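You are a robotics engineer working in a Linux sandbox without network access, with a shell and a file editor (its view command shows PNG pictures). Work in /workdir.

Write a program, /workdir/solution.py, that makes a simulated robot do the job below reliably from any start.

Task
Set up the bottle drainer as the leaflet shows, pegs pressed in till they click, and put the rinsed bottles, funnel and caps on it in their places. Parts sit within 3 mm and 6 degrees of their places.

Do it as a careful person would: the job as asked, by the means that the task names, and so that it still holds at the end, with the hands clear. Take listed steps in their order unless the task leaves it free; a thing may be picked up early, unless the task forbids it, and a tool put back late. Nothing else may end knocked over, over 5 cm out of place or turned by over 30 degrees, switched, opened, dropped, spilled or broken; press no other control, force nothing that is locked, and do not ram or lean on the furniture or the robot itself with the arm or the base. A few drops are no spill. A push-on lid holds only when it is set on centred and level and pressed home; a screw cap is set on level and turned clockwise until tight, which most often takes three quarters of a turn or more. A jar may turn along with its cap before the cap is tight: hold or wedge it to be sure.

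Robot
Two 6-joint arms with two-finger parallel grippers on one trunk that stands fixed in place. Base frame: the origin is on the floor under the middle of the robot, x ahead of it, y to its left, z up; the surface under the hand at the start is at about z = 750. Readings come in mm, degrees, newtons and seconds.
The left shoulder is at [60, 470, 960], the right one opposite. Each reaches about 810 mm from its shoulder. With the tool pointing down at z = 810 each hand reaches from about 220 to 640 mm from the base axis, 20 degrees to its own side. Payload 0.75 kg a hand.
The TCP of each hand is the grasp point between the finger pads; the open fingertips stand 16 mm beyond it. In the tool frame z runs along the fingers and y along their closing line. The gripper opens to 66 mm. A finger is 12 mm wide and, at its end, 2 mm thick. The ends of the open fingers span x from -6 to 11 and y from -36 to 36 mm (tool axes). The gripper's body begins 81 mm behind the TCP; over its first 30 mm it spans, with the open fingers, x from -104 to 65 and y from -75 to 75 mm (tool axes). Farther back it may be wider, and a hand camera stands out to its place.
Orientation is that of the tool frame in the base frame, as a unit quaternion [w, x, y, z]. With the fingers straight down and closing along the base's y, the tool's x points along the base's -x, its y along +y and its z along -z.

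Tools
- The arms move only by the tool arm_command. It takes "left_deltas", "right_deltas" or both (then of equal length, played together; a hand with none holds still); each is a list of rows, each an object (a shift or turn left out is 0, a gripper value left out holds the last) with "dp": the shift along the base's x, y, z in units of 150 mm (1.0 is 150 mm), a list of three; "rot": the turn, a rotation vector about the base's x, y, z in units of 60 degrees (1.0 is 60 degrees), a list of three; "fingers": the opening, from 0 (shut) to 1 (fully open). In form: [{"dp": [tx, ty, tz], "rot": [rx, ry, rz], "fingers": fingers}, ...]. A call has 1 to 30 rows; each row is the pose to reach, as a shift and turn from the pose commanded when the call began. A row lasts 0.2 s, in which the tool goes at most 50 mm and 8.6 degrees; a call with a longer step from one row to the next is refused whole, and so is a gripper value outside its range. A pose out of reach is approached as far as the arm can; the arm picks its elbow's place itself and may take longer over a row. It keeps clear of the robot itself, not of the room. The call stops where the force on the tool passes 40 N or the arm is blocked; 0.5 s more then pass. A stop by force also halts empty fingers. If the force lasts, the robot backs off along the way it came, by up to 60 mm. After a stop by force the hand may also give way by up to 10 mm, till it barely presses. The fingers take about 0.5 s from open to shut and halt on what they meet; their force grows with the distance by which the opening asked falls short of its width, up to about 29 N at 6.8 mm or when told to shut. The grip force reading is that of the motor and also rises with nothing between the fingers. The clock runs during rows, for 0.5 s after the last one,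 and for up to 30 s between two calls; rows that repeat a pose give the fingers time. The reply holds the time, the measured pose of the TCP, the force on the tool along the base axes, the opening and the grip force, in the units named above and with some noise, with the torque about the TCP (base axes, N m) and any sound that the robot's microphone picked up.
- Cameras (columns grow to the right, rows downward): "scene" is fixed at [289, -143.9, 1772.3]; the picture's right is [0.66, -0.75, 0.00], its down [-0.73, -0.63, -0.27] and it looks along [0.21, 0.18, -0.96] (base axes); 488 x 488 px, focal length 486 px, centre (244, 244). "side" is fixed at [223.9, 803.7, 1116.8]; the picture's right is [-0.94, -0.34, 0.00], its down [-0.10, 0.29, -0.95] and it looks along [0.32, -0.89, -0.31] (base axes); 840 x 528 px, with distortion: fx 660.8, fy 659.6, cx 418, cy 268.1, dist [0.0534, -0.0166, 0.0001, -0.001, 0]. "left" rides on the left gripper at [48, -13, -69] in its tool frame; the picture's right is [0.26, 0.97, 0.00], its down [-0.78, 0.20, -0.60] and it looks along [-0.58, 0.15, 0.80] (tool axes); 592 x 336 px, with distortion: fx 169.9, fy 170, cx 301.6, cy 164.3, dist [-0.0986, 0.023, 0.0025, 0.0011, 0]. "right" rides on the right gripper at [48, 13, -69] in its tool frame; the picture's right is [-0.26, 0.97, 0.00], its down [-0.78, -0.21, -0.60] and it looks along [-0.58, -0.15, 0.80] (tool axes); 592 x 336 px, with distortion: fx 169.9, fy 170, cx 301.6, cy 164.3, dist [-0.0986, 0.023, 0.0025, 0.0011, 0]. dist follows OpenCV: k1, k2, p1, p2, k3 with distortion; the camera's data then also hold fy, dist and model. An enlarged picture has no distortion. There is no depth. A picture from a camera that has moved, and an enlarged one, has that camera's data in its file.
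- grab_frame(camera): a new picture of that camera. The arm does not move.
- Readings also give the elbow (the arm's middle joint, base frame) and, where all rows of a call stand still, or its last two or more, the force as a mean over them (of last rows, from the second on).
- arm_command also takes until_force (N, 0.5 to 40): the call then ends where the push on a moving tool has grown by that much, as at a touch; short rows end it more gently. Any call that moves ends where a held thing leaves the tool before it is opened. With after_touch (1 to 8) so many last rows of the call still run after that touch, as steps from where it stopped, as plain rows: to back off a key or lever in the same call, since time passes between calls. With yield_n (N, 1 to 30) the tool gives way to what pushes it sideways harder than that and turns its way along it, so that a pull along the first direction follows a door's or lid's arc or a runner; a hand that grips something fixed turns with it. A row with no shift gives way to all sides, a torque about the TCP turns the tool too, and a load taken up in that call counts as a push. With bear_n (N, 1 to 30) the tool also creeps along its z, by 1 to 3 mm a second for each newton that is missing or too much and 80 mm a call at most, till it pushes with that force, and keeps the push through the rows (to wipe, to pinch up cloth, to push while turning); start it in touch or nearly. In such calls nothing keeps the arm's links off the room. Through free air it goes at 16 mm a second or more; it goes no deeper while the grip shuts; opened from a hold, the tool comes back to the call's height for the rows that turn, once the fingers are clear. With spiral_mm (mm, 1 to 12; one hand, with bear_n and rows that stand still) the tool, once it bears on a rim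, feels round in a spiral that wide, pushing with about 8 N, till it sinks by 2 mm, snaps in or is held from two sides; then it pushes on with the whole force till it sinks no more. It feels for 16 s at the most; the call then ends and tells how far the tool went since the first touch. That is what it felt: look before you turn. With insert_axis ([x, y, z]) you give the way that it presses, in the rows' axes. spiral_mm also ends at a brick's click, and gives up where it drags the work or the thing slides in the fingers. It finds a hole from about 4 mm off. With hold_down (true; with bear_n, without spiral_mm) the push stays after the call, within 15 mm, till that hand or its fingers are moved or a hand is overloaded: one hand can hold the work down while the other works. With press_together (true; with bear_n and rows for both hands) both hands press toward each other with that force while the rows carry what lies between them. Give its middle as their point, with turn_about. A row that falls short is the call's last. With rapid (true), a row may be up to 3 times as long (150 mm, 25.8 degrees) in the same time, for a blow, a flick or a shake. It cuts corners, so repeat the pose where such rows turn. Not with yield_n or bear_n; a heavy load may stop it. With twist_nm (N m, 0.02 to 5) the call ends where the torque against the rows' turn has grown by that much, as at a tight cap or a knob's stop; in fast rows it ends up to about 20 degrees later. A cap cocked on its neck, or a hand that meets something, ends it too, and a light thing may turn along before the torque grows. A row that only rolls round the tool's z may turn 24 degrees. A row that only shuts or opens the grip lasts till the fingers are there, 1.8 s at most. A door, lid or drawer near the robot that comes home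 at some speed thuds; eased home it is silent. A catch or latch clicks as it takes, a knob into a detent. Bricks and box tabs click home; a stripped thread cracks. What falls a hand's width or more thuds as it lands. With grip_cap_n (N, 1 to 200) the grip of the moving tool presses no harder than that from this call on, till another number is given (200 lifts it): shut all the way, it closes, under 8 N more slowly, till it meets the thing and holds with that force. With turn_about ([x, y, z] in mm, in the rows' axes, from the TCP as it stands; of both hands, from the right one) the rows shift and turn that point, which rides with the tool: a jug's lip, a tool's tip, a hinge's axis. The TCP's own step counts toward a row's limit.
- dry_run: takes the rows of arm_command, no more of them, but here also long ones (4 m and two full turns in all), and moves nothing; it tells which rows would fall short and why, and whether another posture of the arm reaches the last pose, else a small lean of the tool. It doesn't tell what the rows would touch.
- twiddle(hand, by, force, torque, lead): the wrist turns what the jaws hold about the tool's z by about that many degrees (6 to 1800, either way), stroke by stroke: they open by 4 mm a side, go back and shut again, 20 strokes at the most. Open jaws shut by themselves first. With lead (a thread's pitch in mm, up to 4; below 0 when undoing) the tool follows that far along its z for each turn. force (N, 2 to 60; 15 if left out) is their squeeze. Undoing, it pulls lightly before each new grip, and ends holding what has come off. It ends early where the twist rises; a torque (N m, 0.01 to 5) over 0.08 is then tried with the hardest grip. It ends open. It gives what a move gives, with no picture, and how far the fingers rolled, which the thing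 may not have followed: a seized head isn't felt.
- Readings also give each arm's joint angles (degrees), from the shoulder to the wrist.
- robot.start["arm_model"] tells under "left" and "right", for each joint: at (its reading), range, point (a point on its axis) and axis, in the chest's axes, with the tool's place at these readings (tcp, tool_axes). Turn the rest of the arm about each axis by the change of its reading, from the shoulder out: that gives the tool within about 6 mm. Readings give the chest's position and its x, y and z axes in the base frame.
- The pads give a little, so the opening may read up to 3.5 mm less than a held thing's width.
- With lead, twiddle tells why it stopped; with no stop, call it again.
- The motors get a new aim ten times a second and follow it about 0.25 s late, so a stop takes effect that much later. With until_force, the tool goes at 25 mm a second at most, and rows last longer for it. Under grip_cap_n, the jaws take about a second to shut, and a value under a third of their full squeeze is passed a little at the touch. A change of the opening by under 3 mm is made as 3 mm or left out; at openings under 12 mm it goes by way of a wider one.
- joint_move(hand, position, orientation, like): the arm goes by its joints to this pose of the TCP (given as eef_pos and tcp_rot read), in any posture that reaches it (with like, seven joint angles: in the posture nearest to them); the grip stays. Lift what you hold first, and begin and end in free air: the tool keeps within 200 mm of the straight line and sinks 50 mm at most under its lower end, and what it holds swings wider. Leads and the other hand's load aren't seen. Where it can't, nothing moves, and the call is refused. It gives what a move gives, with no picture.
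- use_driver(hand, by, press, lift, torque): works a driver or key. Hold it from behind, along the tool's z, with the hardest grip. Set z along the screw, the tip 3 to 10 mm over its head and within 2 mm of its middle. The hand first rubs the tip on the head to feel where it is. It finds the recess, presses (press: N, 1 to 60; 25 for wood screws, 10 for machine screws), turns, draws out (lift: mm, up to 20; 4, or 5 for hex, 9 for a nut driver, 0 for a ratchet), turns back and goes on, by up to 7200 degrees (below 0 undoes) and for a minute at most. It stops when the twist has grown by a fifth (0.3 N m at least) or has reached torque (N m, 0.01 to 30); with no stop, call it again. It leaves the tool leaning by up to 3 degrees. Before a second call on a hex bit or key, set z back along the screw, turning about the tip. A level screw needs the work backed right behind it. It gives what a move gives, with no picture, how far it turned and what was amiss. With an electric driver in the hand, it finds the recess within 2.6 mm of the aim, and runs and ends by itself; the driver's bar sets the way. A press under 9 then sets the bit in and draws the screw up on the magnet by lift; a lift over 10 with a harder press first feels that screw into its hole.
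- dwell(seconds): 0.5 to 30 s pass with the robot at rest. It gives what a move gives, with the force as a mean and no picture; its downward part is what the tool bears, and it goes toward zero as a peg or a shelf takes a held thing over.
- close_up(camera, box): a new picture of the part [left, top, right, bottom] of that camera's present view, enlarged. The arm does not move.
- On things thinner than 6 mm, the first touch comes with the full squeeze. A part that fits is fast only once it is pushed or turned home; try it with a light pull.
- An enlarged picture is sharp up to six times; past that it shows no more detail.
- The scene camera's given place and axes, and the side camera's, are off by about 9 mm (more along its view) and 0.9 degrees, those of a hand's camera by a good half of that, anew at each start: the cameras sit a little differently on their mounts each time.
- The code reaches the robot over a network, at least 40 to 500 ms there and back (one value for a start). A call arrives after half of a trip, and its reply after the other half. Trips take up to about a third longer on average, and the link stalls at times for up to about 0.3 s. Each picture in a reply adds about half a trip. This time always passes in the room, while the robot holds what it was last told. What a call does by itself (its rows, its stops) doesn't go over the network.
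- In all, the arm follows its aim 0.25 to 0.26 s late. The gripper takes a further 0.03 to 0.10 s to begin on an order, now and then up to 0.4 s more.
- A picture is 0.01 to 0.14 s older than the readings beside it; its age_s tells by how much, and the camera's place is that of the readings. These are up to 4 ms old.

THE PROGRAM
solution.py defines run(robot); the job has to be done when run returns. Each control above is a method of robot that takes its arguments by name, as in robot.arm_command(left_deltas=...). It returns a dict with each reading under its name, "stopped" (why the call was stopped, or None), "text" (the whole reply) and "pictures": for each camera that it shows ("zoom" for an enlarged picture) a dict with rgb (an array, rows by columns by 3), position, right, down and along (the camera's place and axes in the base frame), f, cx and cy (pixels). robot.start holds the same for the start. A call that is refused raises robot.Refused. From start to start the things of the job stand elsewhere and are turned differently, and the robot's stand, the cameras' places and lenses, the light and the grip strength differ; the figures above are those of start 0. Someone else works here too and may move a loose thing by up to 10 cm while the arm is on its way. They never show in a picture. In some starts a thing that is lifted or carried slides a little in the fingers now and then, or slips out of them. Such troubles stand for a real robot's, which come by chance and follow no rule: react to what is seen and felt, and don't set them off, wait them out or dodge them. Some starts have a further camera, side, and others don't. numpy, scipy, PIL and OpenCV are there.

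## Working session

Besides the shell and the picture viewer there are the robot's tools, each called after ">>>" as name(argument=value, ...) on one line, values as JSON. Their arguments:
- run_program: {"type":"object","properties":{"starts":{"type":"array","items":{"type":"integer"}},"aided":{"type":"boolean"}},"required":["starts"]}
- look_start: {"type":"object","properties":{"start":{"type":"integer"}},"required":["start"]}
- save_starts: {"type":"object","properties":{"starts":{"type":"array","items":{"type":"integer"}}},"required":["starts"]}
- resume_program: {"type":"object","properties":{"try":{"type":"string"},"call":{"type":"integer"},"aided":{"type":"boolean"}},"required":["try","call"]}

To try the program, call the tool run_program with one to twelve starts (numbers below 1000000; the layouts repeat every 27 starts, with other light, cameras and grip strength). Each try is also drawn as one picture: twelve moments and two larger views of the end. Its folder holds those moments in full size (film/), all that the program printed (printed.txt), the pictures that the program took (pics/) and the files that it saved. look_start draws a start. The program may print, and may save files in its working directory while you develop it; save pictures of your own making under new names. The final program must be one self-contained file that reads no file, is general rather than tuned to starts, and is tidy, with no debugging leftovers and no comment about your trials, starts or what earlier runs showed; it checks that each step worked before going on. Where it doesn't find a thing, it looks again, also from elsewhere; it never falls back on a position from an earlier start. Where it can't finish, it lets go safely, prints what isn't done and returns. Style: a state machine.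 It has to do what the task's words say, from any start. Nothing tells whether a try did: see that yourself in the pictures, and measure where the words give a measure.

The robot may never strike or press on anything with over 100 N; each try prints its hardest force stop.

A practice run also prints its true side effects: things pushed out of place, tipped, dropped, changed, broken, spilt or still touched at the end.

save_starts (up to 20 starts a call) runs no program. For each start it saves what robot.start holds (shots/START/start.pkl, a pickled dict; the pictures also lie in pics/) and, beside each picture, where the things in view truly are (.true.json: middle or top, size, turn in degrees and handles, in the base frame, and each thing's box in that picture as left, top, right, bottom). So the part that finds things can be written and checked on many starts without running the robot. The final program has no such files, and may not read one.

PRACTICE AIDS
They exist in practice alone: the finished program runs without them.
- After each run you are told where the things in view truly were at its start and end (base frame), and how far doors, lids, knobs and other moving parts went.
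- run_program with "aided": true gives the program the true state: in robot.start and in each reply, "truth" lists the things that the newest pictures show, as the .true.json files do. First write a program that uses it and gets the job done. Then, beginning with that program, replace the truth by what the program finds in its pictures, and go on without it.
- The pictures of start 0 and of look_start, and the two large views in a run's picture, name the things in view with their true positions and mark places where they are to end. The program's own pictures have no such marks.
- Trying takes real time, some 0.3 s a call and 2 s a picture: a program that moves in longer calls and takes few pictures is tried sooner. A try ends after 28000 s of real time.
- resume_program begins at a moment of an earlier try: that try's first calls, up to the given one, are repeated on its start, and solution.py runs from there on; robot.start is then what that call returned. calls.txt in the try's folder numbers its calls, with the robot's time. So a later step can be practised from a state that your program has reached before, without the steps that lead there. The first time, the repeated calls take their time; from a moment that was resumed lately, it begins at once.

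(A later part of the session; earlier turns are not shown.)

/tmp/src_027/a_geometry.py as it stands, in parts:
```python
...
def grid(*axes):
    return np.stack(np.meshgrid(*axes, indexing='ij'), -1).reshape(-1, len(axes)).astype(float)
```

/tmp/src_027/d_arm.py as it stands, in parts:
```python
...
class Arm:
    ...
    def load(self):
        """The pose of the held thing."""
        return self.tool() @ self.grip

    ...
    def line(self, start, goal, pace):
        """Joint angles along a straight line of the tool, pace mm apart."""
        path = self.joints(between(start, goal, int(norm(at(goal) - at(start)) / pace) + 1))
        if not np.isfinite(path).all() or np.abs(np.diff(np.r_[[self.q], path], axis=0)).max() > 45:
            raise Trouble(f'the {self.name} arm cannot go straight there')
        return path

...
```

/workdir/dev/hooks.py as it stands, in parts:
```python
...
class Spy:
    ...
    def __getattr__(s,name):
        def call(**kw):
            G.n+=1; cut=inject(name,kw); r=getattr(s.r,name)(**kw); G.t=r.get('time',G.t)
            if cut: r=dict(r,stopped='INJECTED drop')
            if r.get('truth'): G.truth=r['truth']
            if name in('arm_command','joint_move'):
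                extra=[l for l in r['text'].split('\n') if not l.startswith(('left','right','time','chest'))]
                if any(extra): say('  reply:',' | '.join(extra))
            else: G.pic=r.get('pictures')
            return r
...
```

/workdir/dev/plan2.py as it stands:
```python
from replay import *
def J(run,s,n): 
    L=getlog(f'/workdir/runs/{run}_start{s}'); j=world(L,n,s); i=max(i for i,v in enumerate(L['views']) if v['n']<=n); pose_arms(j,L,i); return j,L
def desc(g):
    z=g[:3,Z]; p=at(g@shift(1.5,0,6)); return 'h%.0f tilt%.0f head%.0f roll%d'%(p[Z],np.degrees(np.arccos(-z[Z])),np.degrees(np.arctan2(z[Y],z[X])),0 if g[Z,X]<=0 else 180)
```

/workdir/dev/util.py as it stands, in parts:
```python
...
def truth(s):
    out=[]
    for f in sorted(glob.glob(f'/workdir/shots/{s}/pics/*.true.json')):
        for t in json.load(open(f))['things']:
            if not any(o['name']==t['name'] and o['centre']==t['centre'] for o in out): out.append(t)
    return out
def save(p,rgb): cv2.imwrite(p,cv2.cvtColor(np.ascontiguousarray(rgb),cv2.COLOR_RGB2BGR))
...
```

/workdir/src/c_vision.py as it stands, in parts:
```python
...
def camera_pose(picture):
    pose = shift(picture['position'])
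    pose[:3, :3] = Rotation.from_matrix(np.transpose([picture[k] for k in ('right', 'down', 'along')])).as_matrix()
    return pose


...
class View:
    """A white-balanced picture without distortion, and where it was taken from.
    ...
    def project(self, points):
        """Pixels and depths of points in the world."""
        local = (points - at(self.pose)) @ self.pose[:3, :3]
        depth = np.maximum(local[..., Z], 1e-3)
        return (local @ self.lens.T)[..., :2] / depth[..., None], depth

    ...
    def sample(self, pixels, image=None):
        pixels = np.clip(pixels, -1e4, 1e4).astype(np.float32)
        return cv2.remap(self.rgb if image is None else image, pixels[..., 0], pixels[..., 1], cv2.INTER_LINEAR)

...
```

```bash
cd /workdir; cat src/a_geometry.py src/b_shapes.py
```

```text
"""Sets up the bottle drainer and loads it with the bottles, the funnel and the caps.

Lengths are in mm and angles in degrees. Poses are 4x4 matrices, or stacks of them.
"""
import copy
from collections import namedtuple

import cv2
import numpy as np
from scipy.optimize import least_squares
from scipy.spatial.distance import cdist
from scipy.spatial.transform import Rotation

X, Y, Z = 0, 1, 2


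class Trouble(Exception):
    """A step did not work."""


# ---------------------------------------------------------------- geometry

def shift(*offset):
    offset = np.asarray(offset[0] if len(offset) == 1 else offset, float)
    pose = np.zeros(offset.shape[:-1] + (4, 4)) + np.eye(4)
    pose[..., :3, 3] = offset
    return pose


def spin(axis, degrees):
    angle, i, j = np.radians(degrees), (axis + 1) % 3, (axis + 2) % 3
    pose = np.zeros(np.shape(angle) + (4, 4)) + np.eye(4)
    pose[..., i, i] = pose[..., j, j] = np.cos(angle)
    pose[..., j, i], pose[..., i, j] = np.sin(angle), -np.sin(angle)
    return pose


def twist(vector):
    """The pose for a shift and a rotation vector."""
    vector = np.array(vector, float)
    pose = shift(vector[..., :3])
    turns = Rotation.from_rotvec(vector[..., 3:].reshape(-1, 3), degrees=True)
    pose[..., :3, :3] = turns.as_matrix().reshape(pose.shape[:-2] + (3, 3))
    return pose


def untwist(pose):
    turns = Rotation.from_matrix(pose[..., :3, :3].reshape(-1, 3, 3)).as_rotvec(degrees=True)
    return np.concatenate([at(pose), turns.reshape(at(pose).shape)], -1)


def inv(pose):
    return np.linalg.inv(pose)


def at(pose):
    return pose[..., :3, 3]


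def carry(pose, points):
    return np.asarray(points, float) @ np.swapaxes(pose[..., :3, :3], -1, -2) + at(pose)[..., None, :]


def norm(vectors):
    return np.linalg.norm(vectors, axis=-1)


def change(first, second):
    """Shift and turn from one pose to another, along the world's axes."""
    step = untwist(second @ inv(first))
    step[..., :3] = at(second) - at(first)
    return step


def moved(pose, step):
    step = np.asarray(step, float)
    return shift(at(pose)) @ twist(step) @ shift(-at(pose)) @ pose


def between(first, second, count):
    return moved(first, np.linspace(0, 1, count + 1)[1:, None] * change(first, second))


def yaw(pose):
    return np.degrees(np.arctan2(pose[1, 0], pose[0, 0]))


def level(pose, height):
    return shift(pose[0, 3], pose[1, 3], height) @ spin(Z, yaw(pose))


def aimed(heading, tilt, roll=0.0):
    """A tool attitude: fingers tilted from straight down toward a heading."""
    return spin(Z, heading) @ spin(Y, 180.0 - np.asarray(tilt)) @ spin(Z, roll)


def ramp(value, low, high):
    return np.clip((value - low) / (high - low), 0, 1)


def grid(*axes):
    return np.stack(np.meshgrid(*axes, indexing='ij'), -1).reshape(-1, len(axes)).astype(float)


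# ---------------------------------------------------------------- the things

TABLE, DECK, TRAY = 750.0, 770.5, 754.0
HUES = {'teal': (180, 16, .2), 'green': (108, 30, .17), 'orange': (21.5, 7, .36), 'pink': (347, 15, .2),
        'purple': (277, 28, .15), 'yellow': (46.5, 8, .46), 'red': (7, 12, .3), 'blue': (220, 14, .2)}


def likeness(rgb, colour):
    """How well white-balanced pixels match a colour, from 0 to 1."""
    hue, strength, value = np.moveaxis(cv2.cvtColor(rgb, cv2.COLOR_RGB2HSV), -1, 0)
    if colour == 'white':
        return ramp(strength, .34, .22) * ramp(value, .42, .56)
    if colour == 'pale':
        return ramp(strength, .45, .3) * (.6 * ramp(value, .16, .28) + .4 * ramp(value, .5, .8))
    if colour == 'grey':
        return ramp(strength, .36, .2) * ramp(value, .1, .18) * ramp(value, .82, .68)
    if colour == 'black':
        return ramp(strength, .42, .3) * ramp(value, .55, .42)
    middle, width, pale = HUES[colour]
    off = np.abs((hue - middle + 180) % 360 - 180)
    return ramp(off, 1.3 * width, .7 * width) * ramp(strength, pale - .06, pale + .06) * ramp(value, .1, .18)


class Solid:
    """A box whose upright edges are rounded, as an obstacle."""

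    def __init__(self, pose, half, radius=0.0):
        self.pose, self.half, self.radius = pose, np.array(half, float), radius

    def placed(self, pose):
        return Solid(pose @ self.pose, self.half, self.radius)

    def distance(self, points):
        over = np.abs((points - at(self.pose)) @ self.pose[:3, :3]) - self.half
        x, y, z = over[..., X] + self.radius, over[..., Y] + self.radius, over[..., Z]
        side = np.hypot(np.maximum(x, 0), np.maximum(y, 0)) + np.minimum(np.maximum(x, y), 0) - self.radius
        return np.hypot(np.maximum(side, 0), np.maximum(z, 0)) + np.minimum(np.maximum(side, z), 0)


def block(xs, ys, zs):
    limits = np.array([xs, ys, zs], float)
    return Solid(shift(limits.mean(1)), (limits[:, 1] - limits[:, 0]) / 2)


def open_box(x, y, wall, low, floor, rim):
    solids = [block((-x, x), (-y, y), (low, floor))]
    for way in (1, -1):
        solids.append(block(sorted((way * x, way * (x - wall))), (-y, y), (low, rim)))
        solids.append(block((-x, x), sorted((way * y, way * (y - wall))), (low, rim)))
    return solids


class Piece:
    """A convex body, given by cross-sections (height, half depth, half width, squareness)."""

    def __init__(self, sections, y=0.0):
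        angle = np.radians(np.arange(0, 360, 7.5))
        circle = np.c_[np.cos(angle), np.sin(angle)]
        rings = [np.c_[circle / np.linalg.norm(circle, power, axis=1)[:, None] * [a, b] + [0, y], z + 0 * angle]
                 for z, a, b, power in sections]
        self.corners = np.concatenate(rings)
        self.solids, self.balls = [], []
        for low, high in zip(sections, sections[1:]):
            cuts = np.linspace(low, high, 2 + int(abs(high[2] - low[2]) // 7))
            for (z0, a0, b0, _), (z1, a1, b1, power) in zip(cuts, cuts[1:]):
                a, b = max(a0, a1), max(b0, b1)
                self.solids.append(Solid(shift(0, y, (z0 + z1) / 2), (a, b, (z1 - z0) / 2), a * min(1, 2.2 / power)))
        heights, depths, widths = np.array(sections, float).T[:3]
        for z in np.linspace(heights[0], heights[-1], 2 + int(np.ptp(heights) // 7)):
            a, b = np.interp(z, heights, depths), np.interp(z, heights, widths)
            size = min(a, 4.0)
            count = 1 if b < 6 else int(b // 2) + 4
            turn = np.arange(count) * 2 * np.pi / count
            size = a if count == 1 else size
            height = np.clip(z, heights[0] + size, max(heights[-1] - size, heights[0] + size))
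            self.balls += [((a - size) * np.cos(t), y + (b - size) * np.sin(t), height, size) for t in turn]


class Slab:
    """A box. Unless it is whole, it is recognised by its top face."""

    def __init__(self, half_x, half_y, low, high, whole=False):
        xs, ys = np.linspace(-half_x, half_x, 9), np.linspace(-half_y, half_y, 13)
        zs = [low, high] if whole else [high]
        self.corners = np.r_[grid(xs, ys[[0, -1]], zs), grid(xs[[0, -1]], ys, zs)]
        self.solids = [block((-half_x, half_x), (-half_y, half_y), (low, high))]
        self.balls = grid([5 - half_x, half_x - 5], np.linspace(5 - half_y, half_y - 5, 21), [low + 5], [5])


def turned(*profile, y=0.0):
    return Piece([(z, radius, radius, 2) for z, radius in profile], y)


class Shape:
    """A thing's form. Its z points up when it is in its place; turns are those that leave it the same.

    marks are level edges within its contour: points, and directions from the light side to the dark one.
    """

    def __init__(self, kind, pieces, turns, width=0.0, marks=None):
        self.kind, self.pieces, self.width, self.marks = kind, pieces, width, marks
        self.size_doubt = {'bottle': .015, 'cap': .015, 'funnel': .01, 'peg': .01, 'rail': .005}.get(kind, 0)
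        self.turns = spin(Z, np.arange(turns) * 360.0 / turns)
        self.round, self.soft = turns > 2, kind in ('bottle', 'cap')
        self.solids = [solid for piece in pieces for solid in piece.solids]
        self.balls = np.concatenate([piece.balls for piece in pieces])
        self.corners = np.concatenate([piece.corners for piece in pieces])
        self.top = self.corners[:, Z].max()
        self.middle = (self.corners.min(0) + self.corners.max(0)) / 2

    def apart(self, first, second):
        """How far the thing's surface moves at most from one pose to another."""
        return norm(carry(first, self.corners) - carry(second, self.corners)).max()

    def labelled(self, points):
        """Which of some points on the surface a label may cover."""
        return ((self.kind == 'bottle') & (points[:, Z] > 32) & (points[:, Z] < self.top - 9)
                & (np.abs(points[:, Y]) < .4 * self.width))


def ring_marks(centre, radius, way, count=16):
    out = spin(Z, np.arange(count) * 360 / count)[:, :3, X]
    return np.c_[centre + radius * out, way * out]


def peg(length):
    return Shape('peg', [turned((-12, 2.8), (-10, 3.9), (0, 3.9)), turned((0, 8), (3, 8), (6.5, 4.6)),
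                         turned((6, 4.6), (length - 4.5, 4.6), (length, 2.7))], 24, 9)


def bottle(length, depth, width):
    a, b = depth / 2, width / 2
    body = Piece([(12.4, 11.5, 11.5, 2), (18.7, a - 1, b - 3.6, 2.3), (27, a, b, 2.7),
                  (length - 2, a, b, 2.7), (length, a - 2, b - 2, 2.7)])
    return Shape('bottle', [turned((0, 11.5), (13, 11.5)), body], 2, width)


def deck_marks():
    """The edges of the print on the deck."""
    rings = [ring_marks(hole, radius, way) for hole in HOLES for radius, way in ((10.2, -1), (8, 1), (4.4, -1))]
    lines = [grid(np.linspace(-32, 80, 10), [y - 2 * way], [0], [0], [way], [0])
             for y in np.outer([1, -1], [27.8, 41, 54.2]).ravel() for way in (1, -1)]
    return np.concatenate(rings + lines)


def rail_marks():
    """The long edges of the rail's top."""
    return np.concatenate([grid([16.8 * way], np.arange(-105, 106, 5), [RAIL_HEIGHT], [way], [0], [0])
                           for way in (1, -1)])


HOLES = grid([58, -8], [82, 0, -82], [0])
STUDS = [88.0, 44.0, 0.0, -44.0, -88.0]
TROUGH_X, TROUGH_DEPTH, RAIL_HEIGHT = -70.0, 8.0, 16.0
DRAINER = Shape('drainer', [Slab(98.2, 128.2, 0, 5)], 1, 11, deck_marks())
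LONG_PEG, SHORT_PEG = peg(132), peg(96)
BIG_BOTTLE, SMALL_BOTTLE = bottle(121, 34.4, 48), bottle(85, 31.4, 40)
FUNNEL = Shape('funnel', [turned((0, 28.5), (6, 28.5), (38, 9)), turned((37, 9), (66, 9))], 24, 18)
CAP = Shape('cap', [turned((0, 14.7), (16.5, 14.7), (18, 13.3))], 24, 29.5, ring_marks([0, 0, 18], 13.3, 1, 56))
RAIL = Shape('rail', [Slab(16.8, 109.8, 0, RAIL_HEIGHT, whole=True)]
             + [turned((16, 7), (26, 7), (29, 5), y=y) for y in STUDS], 2, 14, rail_marks())
HOLDER = Shape('holder', [Slab(13, 118, -16, 0)], 2)
PARTS_TRAY = Shape('tray', [Slab(104, 131, -12, 0)], 2)
BOTTLE_TRAY = Shape('tray', [Slab(154, 123, -12, 0)], 2)
TRAY_RIM, HOLDER_TOP, MOUTH_HEIGHT = 766.0, 770.0, 14.0


class Thing:
    """A part of the job.

    place is where it belongs on the deck, on top of base, and seat where it was put there. While it is loose,
    pose is where it lies, and slot a peg's spot along the holder.
    """

    def __init__(self, name, shape, colour, place, base=None):
        self.name, self.shape, self.colour, self.place, self.base = name, shape, colour, place, base
        self.pose = self.seat = self.slot = None
        self.done = self.clicked = self.relayed = self.fallen = False
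        self.tries = 0

    def miss(self):
        """How far the seat is from the place, in mm and in degrees."""
        off = inv(self.place) @ self.seat
        ends = np.outer([0, self.shape.top], [0, 0, 1])
        turn = np.degrees(np.arccos(min(off[Z, Z], 1)))
        if not self.shape.round:
            turn = norm(untwist(off @ self.shape.turns)[:, 3:]).min()
        return norm(carry(off, ends) - ends).max(), turn

    def within(self, limits):
        return bool(np.less(self.miss(), limits).all())


def leaflet():
    """The parts in the order of the leaflet."""
    sides = 'left', 'middle', 'right'
    back = [Thing(f'{side} long peg', LONG_PEG, 'teal', shift(hole)) for side, hole in zip(sides, HOLES[:3])]
    front = [Thing(f'{side} short peg', SHORT_PEG, 'grey', shift(hole)) for side, hole in zip(sides, HOLES[3:])]
    for k, thing in enumerate(back + front):
        thing.slot = 100.0 - 40 * k
    rail = Thing('cap rail', RAIL, 'teal', shift(TROUGH_X, 0, -TROUGH_DEPTH))
    things = back + [rail] + front + [Thing('funnel', FUNNEL, 'red', back[1].place, back[1])]
    for colour, shape, base in (('green', BIG_BOTTLE, back[2]), ('pink', BIG_BOTTLE, back[0]),
                                ('purple', SMALL_BOTTLE, front[1]), ('orange', SMALL_BOTTLE, front[0]),
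                                ('yellow', SMALL_BOTTLE, front[2])):
        things.append(Thing(f'{colour} bottle', shape, colour, base.place @ shift(0, 0, MOUTH_HEIGHT), base))
    return things + [Thing(f'cap {k + 1}', CAP, 'pale', rail.place @ shift(0, y, RAIL_HEIGHT), rail)
                     for k, y in enumerate(STUDS)]
```

```bash
cd /workdir/dev; export OMP_NUM_THREADS=1 OPENBLAS_NUM_THREADS=1; cat fin.py | head -40; cat ../src/c_vision.py
```

```text
"""python fin.py RUN: true offsets of the placed things at the end (aided runs), with the program's own estimate"""
from logv import *
def places(room_deck):
    return {t.name:room_deck@t.place@shift(0,0,t.shape.middle[Z]) for t in leaflet()}
def rel(tr):
    d=[t for t in tr if t['name']=='bottle drainer'][0]; D=shift(*d['centre'][:2],DECK)@spin(Z,d['yaw']+90); P=places(D); out={}
    for t in tr:
        key={'long peg':'long peg','rinsed cap':'cap ','cap rail':'cap rail','small funnel':'funnel'}.get(t['name'],t['name'][7:])
        c=[(norm(at(p)[:2]-t['centre'][:2]),n) for n,p in P.items() if key in n and (key!='cap ' or 'rail' not in n) and t is not d]
        if c and min(c)[0]<15:
            n=min(c)[1]; o=at(inv(P[n])@shift(t['centre'])); out[n]=(o,min(t['tilt'],180-t['tilt']),(t['yaw']-d['yaw']+90)%180-90)
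    return out
if __name__=='__main__':
  for d in sorted(glob.glob(f'/workdir/runs/{sys.argv[1]}*'),key=lambda d:int(d.split('start')[1])):
    L=getlog(d); tr=[v['truth'] for v in L['views'] if v['camera']=='scene' and v['truth'] and v['truth'][0]['name']=='bottle drainer'][-1]
    st=L['states'][max(L['states'])]['things']; T={t.name:t for t in leaflet()}; s=''
    for n,(o,tilt,turn) in rel(tr).items():
        s+=f' | {n[:2] if "peg" in n else n.split()[0][:3]+n[4:5]*("cap" in n)} {o[0]:.1f},{o[1]:.1f} t{tilt}'
        if st[n][1] is not None and 'peg' not in n:
            e=inv(T[n].place)@st[n][1]; m=carry(e,[T[n].shape.middle])[0]
            s+=f' ({m[0]:.1f},{m[1]:.1f} t{np.degrees(np.arccos(min(1,e[2,2]))):.0f})'+(f' y{turn:.0f}({(yaw(e)+90)%180-90:.0f})' if 'bottle' in n else '')
    print(d.split('start')[1],s)
# ---------------------------------------------------------------- seeing

def camera_pose(picture):
    pose = shift(picture['position'])
    pose[:3, :3] = Rotation.from_matrix(np.transpose([picture[k] for k in ('right', 'down', 'along')])).as_matrix()
    return pose


def lens(picture):
    return np.array([[picture['f'], 0, picture['cx'] - .5],
                     [0, picture.get('fy', picture['f']), picture['cy'] - .5], [0, 0, 1]])


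class View:
    """A white-balanced picture without distortion, and where it was taken from.

    clear is the depth up to which nothing is in the way of each pixel. doubt tells how far the view may show a
    thing from where other views have it, in mm and degrees.
    """
    doubt = 0.0, 0.0

    def __init__(self, picture, pose, white):
        self.lens, self.pose, rgb = lens(picture), pose, picture['rgb']
        if 'dist' in picture:
            rgb = cv2.undistort(rgb, self.lens, np.array(picture['dist'], float))
        self.raw = rgb
        self.rgb = (rgb / np.asarray(white)).astype(np.float32)
        self.size = np.array(rgb.shape[1::-1])
        self.clear = np.full(rgb.shape[:2], np.inf, np.float32)

    def project(self, points):
        """Pixels and depths of points in the world."""
        local = (points - at(self.pose)) @ self.pose[:3, :3]
        depth = np.maximum(local[..., Z], 1e-3)
        return (local @ self.lens.T)[..., :2] / depth[..., None], depth

    def back(self, pixels, height):
        """Where the rays through some pixels meet a level plane."""
        rays = np.c_[pixels, np.ones(len(pixels))] @ (self.pose[:3, :3] @ inv(self.lens)).T
        return at(self.pose) + rays * ((height - self.pose[2, 3]) / rays[:, Z])[:, None]

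    def sample(self, pixels, image=None):
        pixels = np.clip(pixels, -1e4, 1e4).astype(np.float32)
        return cv2.remap(self.rgb if image is None else image, pixels[..., 0], pixels[..., 1], cv2.INTER_LINEAR)

    def paint(self, mask, corners):
        pixels, depth = self.project(corners)
        if (depth > 12).sum() > 2:
            hull = cv2.convexHull(np.round(pixels[depth > 12] * 16).astype(np.int32))
            cv2.fillConvexPoly(mask, hull, 1, shift=4)

    def silhouette(self, shape, pose):
        mask = np.zeros(self.clear.shape, np.uint8)
        for piece in shape.pieces:
            self.paint(mask, carry(pose, piece.corners))
        return mask

    def masked(self, cover, margin):
        view = copy.copy(self)
        view.clear = np.where(cv2.dilate(cover, np.ones((margin, margin))), 0, self.clear)
        return view

    def hide_balls(self, balls):
        pixels, depth = self.project(balls[:, :3])
        for k in np.argsort(balls[:, 3] - depth):
            (column, row), far, radius = pixels[k], depth[k], balls[k, 3]
            if far > 2 * radius + 12 and max(abs(column), abs(row)) < 1e4:
                size = int(self.lens[0, 0] * radius / far) + 1
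                cv2.circle(self.clear, (int(column), int(row)), size, far - radius - 3, -1)

    def shows(self, pixels, depth):
        inside = (pixels > 4).all(-1) & (pixels < self.size - 5).all(-1) & (depth > 20)
        column, row = np.clip(pixels, 0, self.size - 1).astype(int).T
        return inside & (depth < self.clear[row, column])


def around(shape, pose, margin):
    """Points that enclose a thing."""
    box = grid(*np.transpose([shape.corners.min(0), shape.corners.max(0)]))
    return (carry(pose, box)[:, None] + margin * np.r_[np.eye(3), -np.eye(3)]).reshape(-1, 3)


def outline(view, shape, pose, with_marks, floor=0.0):
    """Points on a thing's visible contour above a floor (in its own frame), and their normals in the picture."""
    points, ahead = [], []
    for piece in shape.pieces:
        pixels, depth = view.project(carry(pose, piece.corners))
        pixels, corners = pixels[depth > 12].astype(np.float32), piece.corners[depth > 12]
        if len(corners) < 3:
            continue
        order = cv2.convexHull(pixels, clockwise=False, returnPoints=False)[:, 0]
        loop = corners[np.r_[order, order[0]]]
        length = np.r_[0, np.cumsum(norm(np.diff(loop, axis=0)))]
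        along = np.arange(.5, length[-1] - .5, max(1.5, length[-1] / 160))
        points.append(np.transpose([np.interp(along, length, c) for c in loop.T]))
        ahead.append(np.transpose([np.interp(along + .5, length, c) - np.interp(along - .5, length, c)
                                   for c in loop.T]))
    if not points:
        return np.zeros((0, 3)), np.zeros((0, 2))
    points, ahead = np.concatenate(points), np.concatenate(ahead)
    contour = len(points)
    if with_marks and shape.marks is not None:
        eye = at(inv(pose) @ view.pose) - shape.marks[:, :3]
        facing = (eye * shape.marks[:, 3:]).sum(1) > .1 * norm(eye)
        marks = shape.marks[(eye[:, Z] > 0) & (facing | (shape is DRAINER))]
        points, ahead = np.r_[points, marks[:, :3]], np.r_[ahead, np.cross(marks[:, 3:], [0, 0, 1])]
    pixels, depth = view.project(carry(pose, points))
    tangent = view.project(carry(pose, points + .3 * ahead))[0] - pixels
    normals = tangent[:, ::-1] * [1, -1] / np.maximum(norm(tangent), 1e-9)[:, None]
    covered = view.sample((pixels + 2 * normals)[None], view.silhouette(shape, pose))[0] > 0
    covered[contour:] = False
    keep = view.shows(pixels, depth) & ~covered & (carry(pose, points)[:, Z] > floor)
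    return points[keep], normals[keep]


def find_edges(view, pixels, normals, reach, colour, lenience):
    """Looks along each normal for the edge of a colour: its offset in pixels, how sure it is, and the colour inside.

    lenience is what an edge of another colour counts, as at a label, a highlight or a shadow.
    """
    steps = np.arange(-24, 25)
    step = np.maximum(reach / 19, .3)
    lines = pixels[:, None] + (step[:, None] * steps)[..., None] * normals[:, None]
    along = (normals[:, ::-1] * [1, -1] * (.7 + 2 * step[:, None]))[:, None]
    rgb = sum(view.sample(lines + way * along) for way in (-1, 0, 1)) / 3
    alike = cv2.blur(likeness(rgb, colour), (5, 1))
    smooth = cv2.GaussianBlur(rgb, (5, 1), 1.1)
    middle = np.arange(5, 44)
    inner, outer = smooth[:, middle - 2], smooth[:, middle + 2]
    contrast = norm(inner - outer)
    peak = np.zeros(contrast.shape, bool)
    peak[:, 1:-1] = (contrast[:, 1:-1] >= contrast[:, :-2]) & (contrast[:, 1:-1] > contrast[:, 2:])
    if colour == 'white':
        peak &= inner.min(-1) > outer.min(-1) - .12
    offsets = step[:, None] * steps[middle]
    inside, outside = alike[:, middle - 4], alike[:, middle + 4]
    score = peak * contrast / (contrast + .1) * (inside + lenience[:, None] * (1 - inside)) * (1 - .55 * outside)
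    best = np.clip((score * np.exp(-.7 * (offsets / np.maximum(reach, 1.5)[:, None]) ** 2)).argmax(1), 1, 37)
    rows = np.arange(len(best))
    before, top, after = (contrast[rows, best + k] for k in (-1, 0, 1))
    fine = np.clip((before - after) / (2 * (before - 2 * top + after) - 1e-9), -.5, .5)
    return offsets[rows, best] + fine * step, score[rows, best], alike[:, 6]


Edges = namedtuple('Edges', 'view share points normals found sure scale inside')


class Fit:
    """Moves a thing's model till its contour lies on the edges in some views.

    spread tells how far the guess may be off along and about the axes of the frame `about`. Each view may have the
    thing a little elsewhere, most of all along its line of sight. pose is what they agree on and last what the last
    view makes of it. support is the share of the visible contour that was found, in which long straight stretches
    count less; it is nil where the contour does not hold the thing's colour.
    """

    def __init__(self, views, shape, colour, guess, spread, about=None, reach=6.0, squeeze=np.eye(4), floor=0.0):
        middle = carry(guess, [shape.middle])[0]
        about = shift(middle) if about is None else about
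        self.shape, self.colour, self.floor = shape, colour, floor
        self.place = lambda step: about @ twist(step) @ inv(about) @ guess @ squeeze
        shares = np.zeros((len(views), 6, len(views) + 1, 7))
        for k, view in enumerate(views):
            shares[k, :, 0, :6] = np.diag(spread)
            shares[k, :, k + 1, :6] = np.diag(np.repeat(view.doubt, 3))
            shares[k, :3, k + 1, 6] = shape.size_doubt * (middle - at(view.pose)) @ about[:3, :3]
        shares = shares.reshape(len(views), 6, -1)
        self.step, reaches = np.zeros(shares.shape[-1]), [reach]
        while reaches[-1] > 1.3:
            reaches.append(reaches[-1] * .6)
        for reach in [reach] + reaches + reaches[-1:]:
            edges = list(filter(None, (self.edges(view, share, reach) for view, share in zip(views, shares))))
            for _ in range(4):
                hits = self.improve(edges)
        self.seen, self.support = len(hits), 0.0
        if edges:
            weights = np.concatenate([(np.abs(edge.normals @ edge.normals.T) > .9).sum(1) ** -.5 for edge in edges])
            filled = np.concatenate([edge.inside for edge in edges]).mean()
            self.support = np.average(hits, weights=weights) * ramp(filled, .15, .35)
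        self.doubts = shares[0] @ inv(self.information) @ shares[0].T
        poses = self.place([spread * self.step[:6], shares[-1, :, :-1] @ self.step[:-1]]) @ inv(squeeze)
        self.pose, self.last = poses @ spin(Z, -yaw(inv(guess) @ poses[0]) * shape.round)

    def edges(self, view, share, reach):
        pose, near = self.place(share @ self.step), reach < 3
        points, normals = outline(view, self.shape, pose, near, self.floor)
        keep = near | ~self.shape.labelled(points)
        points, normals = points[keep], normals[keep]
        if not len(points):
            return None
        pixels, depth = view.project(carry(pose, points))
        reach = reach * view.lens[0, 0] / depth
        lenience = np.where(self.shape.labelled(points), 1, .3 * near)
        offsets, sure, inside = find_edges(view, pixels, normals, reach, self.colour, lenience)
        found = pixels + offsets[:, None] * normals
        return Edges(view, share, points, normals, found, sure, np.maximum(reach / 3, .5), inside)

    def improve(self, edges):
        """One step toward the edges; tells which points of the contour lie on one."""
        hits, self.information, pull = [], np.eye(len(self.step)), self.step.copy()
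        for view, share, points, normals, found, sure, scale, _ in edges:
            poses = self.place(share @ self.step + np.r_[np.zeros((1, 6)), .01 * np.eye(6)])
            misses = ((view.project(carry(poses, points))[0] - found) * normals).sum(-1)
            slope = share.T @ (misses[1:] - misses[0]) / .01
            weight = ramp(sure, .1, .5) / (1 + (misses[0] / scale) ** 2) / (scale + .5) ** 2
            self.information += (slope * weight) @ slope.T
            pull += (slope * weight) @ misses[0]
            hits += list((sure > .15) & (np.abs(misses[0]) < 1.5 * scale + .3))
        self.step = self.step - np.linalg.solve(self.information, pull)
        return hits


def best_of(fits, merit, enough):
    """The best of some fits, which are made only till one is beyond doubt."""
    best = next(fits, None)
    while best and merit(best) < enough and (fit := next(fits, None)):
        best = max(best, fit, key=merit)
    return best


def spot(view, shape, colour, attitudes, middle, half, count=1):
    """Template search on a level plane: the best resting poses of a thing within a rectangle."""
    pitch = max(1.0, shape.top / 60, np.ptp(shape.corners[:, Y]) / 90)
    margin = norm(shape.corners - shape.middle).max() * 1.2 + 10
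    found, alike = [], likeness(view.rgb, colour) * np.isinf(view.clear)
    for attitude in attitudes:
        centre = carry(attitude, [shape.middle])[0]
        pose = shift(middle[X] - centre[X], middle[Y] - centre[Y], 0) @ attitude

        def plan(reach):
            xs, ys = (pitch * np.arange(-int(r / pitch), int(r / pitch) + 1) for r in reach)
            points = grid(middle[X] + xs, middle[Y] + ys, [centre[Z]])
            return view.project(points)[0].reshape(len(xs), len(ys), 2)
        inside = view.sample(plan([margin, margin]), view.silhouette(shape, pose).astype(np.float32))
        band = cv2.dilate(inside, np.ones((9, 9))) - inside
        template = inside / max(inside.sum(), 1) - .7 * band / max(band.sum(), 1)
        scores = cv2.matchTemplate(view.sample(plan(np.add(half, margin)), alike), template, cv2.TM_CCORR)
        for _ in range(count):
            cell = np.array(np.unravel_index(scores.argmax(), scores.shape))
            offset = (cell - (np.array(scores.shape) - 1) / 2) * pitch
            found.append((float(scores.max()), shift(*offset, 0) @ pose))
            cv2.circle(scores, (int(cell[1]), int(cell[0])), int(22 / pitch), -1, -1)
    return sorted(found, key=lambda hit: -hit[0])


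def skin(shape, count):
    """Points a little outside a thing, with the directions away from it."""
    points = np.random.default_rng(0).uniform(shape.corners.min(0) - 7, shape.corners.max(0) + 7, (20000, 1, 3))
    depths = np.min([solid.distance(points + 4 * np.r_[np.zeros((1, 3)), np.eye(3), -np.eye(3)])
                     for solid in shape.solids], 0)
    keep = np.flatnonzero(np.abs(depths[:, 0] - 3.5) < 1)[:count]
    normals = depths[keep, 1:4] - depths[keep, 4:]
    return points[keep, 0], normals / norm(normals)[:, None]


def hunt(views, shape, colour, space):
    """Search in any attitude: poses among some points in which all views have a thing's contour round its colour."""
    chance, (outer, normals) = np.random.default_rng(0), skin(shape, 120)
    images = [(likeness(view.rgb, colour) - .4) * np.isinf(view.clear) for view in views]
    outer, inner = outer - shape.middle, outer - 7 * normals - shape.middle

    def alike(points):
        return np.array([view.sample(view.project(points)[0], image) for view, image in zip(views, images)])

    def merit(poses):
        sights = np.array([at(poses) - at(view.pose) for view in views])
        sights = np.einsum('vni,nij->vnj', sights / norm(sights)[..., None], poses[:, :3, :3])
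        rim = ramp(np.abs(sights @ normals.T), .5, .2)
        return (alike(carry(poses, inner)) * (rim + .2) - alike(carry(poses, outer)) * rim).sum((0, 2))
    space = space[:len(space) // 64 * 64]
    filled = alike(space.reshape(-1, 64, 3)).sum(0).ravel()
    poses = np.repeat(shift(space[np.argsort(.2 * chance.random(len(space)) - filled)[:1500]]), 16, 0)
    poses[:, :3, :3] = Rotation.random(len(poses), 0).as_matrix()
    poses = poses @ shift(-inner[chance.integers(len(inner), size=len(poses))])
    poses = poses[np.argsort(-merit(poses))[:60]]
    for scale in np.geomspace(8, .7, 12):
        steps = twist(chance.normal(size=(60, 6)) * scale * [1, 1, 1, 3, 3, 3] * np.linspace(0, 1, 60)[:, None] ** .5)
        tried = poses[:, None] @ steps
        poses = tried[np.arange(len(poses)), merit(tried.reshape(-1, 4, 4)).reshape(len(poses), -1).argmax(1)]
    poses = poses[np.argsort(-merit(poses))] @ shift(-shape.middle)
    ends = carry(poses, np.outer([0, shape.top], [0, 0, 1])).reshape(-1, 6)
    return poses[~np.tril(cdist(ends, ends) < 15, -1).any(1)]


def upturned(view, pose):
    """Whether a cap shows its hollow where a pose has its top, or the other way round."""
    sight = at(inv(pose) @ view.pose) - CAP.middle
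    rings = np.array([ring_marks([0, 0, CAP.top * (sight[Z] > 0)], radius, 1, 40)[:, :3] for radius in (13, 9)])
    rim, inside = view.sample(view.project(carry(pose, rings))[0]).sum(-1)
    return abs(sight[Z]) > .4 * norm(sight) and (np.median(inside / (rim + .01)) < .72) == (sight[Z] > 0)


def whiteness(view, deck):
    """A camera's colour of white, from the deck."""
    points = carry(deck, grid(np.arange(-90, 90, 3), np.arange(-120, 120, 3), [0]))
    pixels, depth = view.project(points)
    rgb = view.sample(pixels[view.shows(pixels, depth)][None], view.raw)[0].astype(float)
    bright = np.percentile(rgb[:, 1], 70)
    plain = rgb[(rgb.max(1) < 250) & (rgb.min(1) > .65 * rgb.max(1)) & (rgb[:, 1] > .55 * bright)]
    return bright * (np.median(plain / plain[:, 1:2], 0) if len(plain) > 30 else np.array([1, 1, .9]))
```

```bash
cd /workdir/dev; export OMP_NUM_THREADS=1 OPENBLAS_NUM_THREADS=1; cat > e7.py <<'EOF'
from plan3 import *
ims=[]
for s in (19,0,8,4,24,25):
    st=load(s); p=st['pictures']['scene']; v=View(p,camera_pose(p),[1,1,1]); tr=truth(s)
    d=[t for t in tr if t['name']=='bottle drainer'][0]; c=np.array(d['centre'])
    pts=grid(c[0]+np.arange(200,-321,-1.25),c[1]+np.arange(400,-401,-1.25),[750]); n=len(np.arange(200,-321,-1.25))
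    im=v.sample(v.project(pts)[0].reshape(n,-1,2),v.raw).copy()
    for dx in (-180,-220,-260):
        r=int((200-dx)/1.25); cv2.line(im,(0,r),(40,r),(255,0,0),1); cv2.line(im,(300,r),(340,r),(255,0,0),1)
    cv2.putText(im,'%d x=%d'%(s,c[0]),(5,20),0,.6,(255,255,0),2); ims.append(im)
from PIL import Image
Image.fromarray(np.vstack([np.hstack(ims[k:k+2]) for k in (0,2,4)])).save('/workdir/v/edge.png')
EOF
python e7.py
```

```text
(no output)
```

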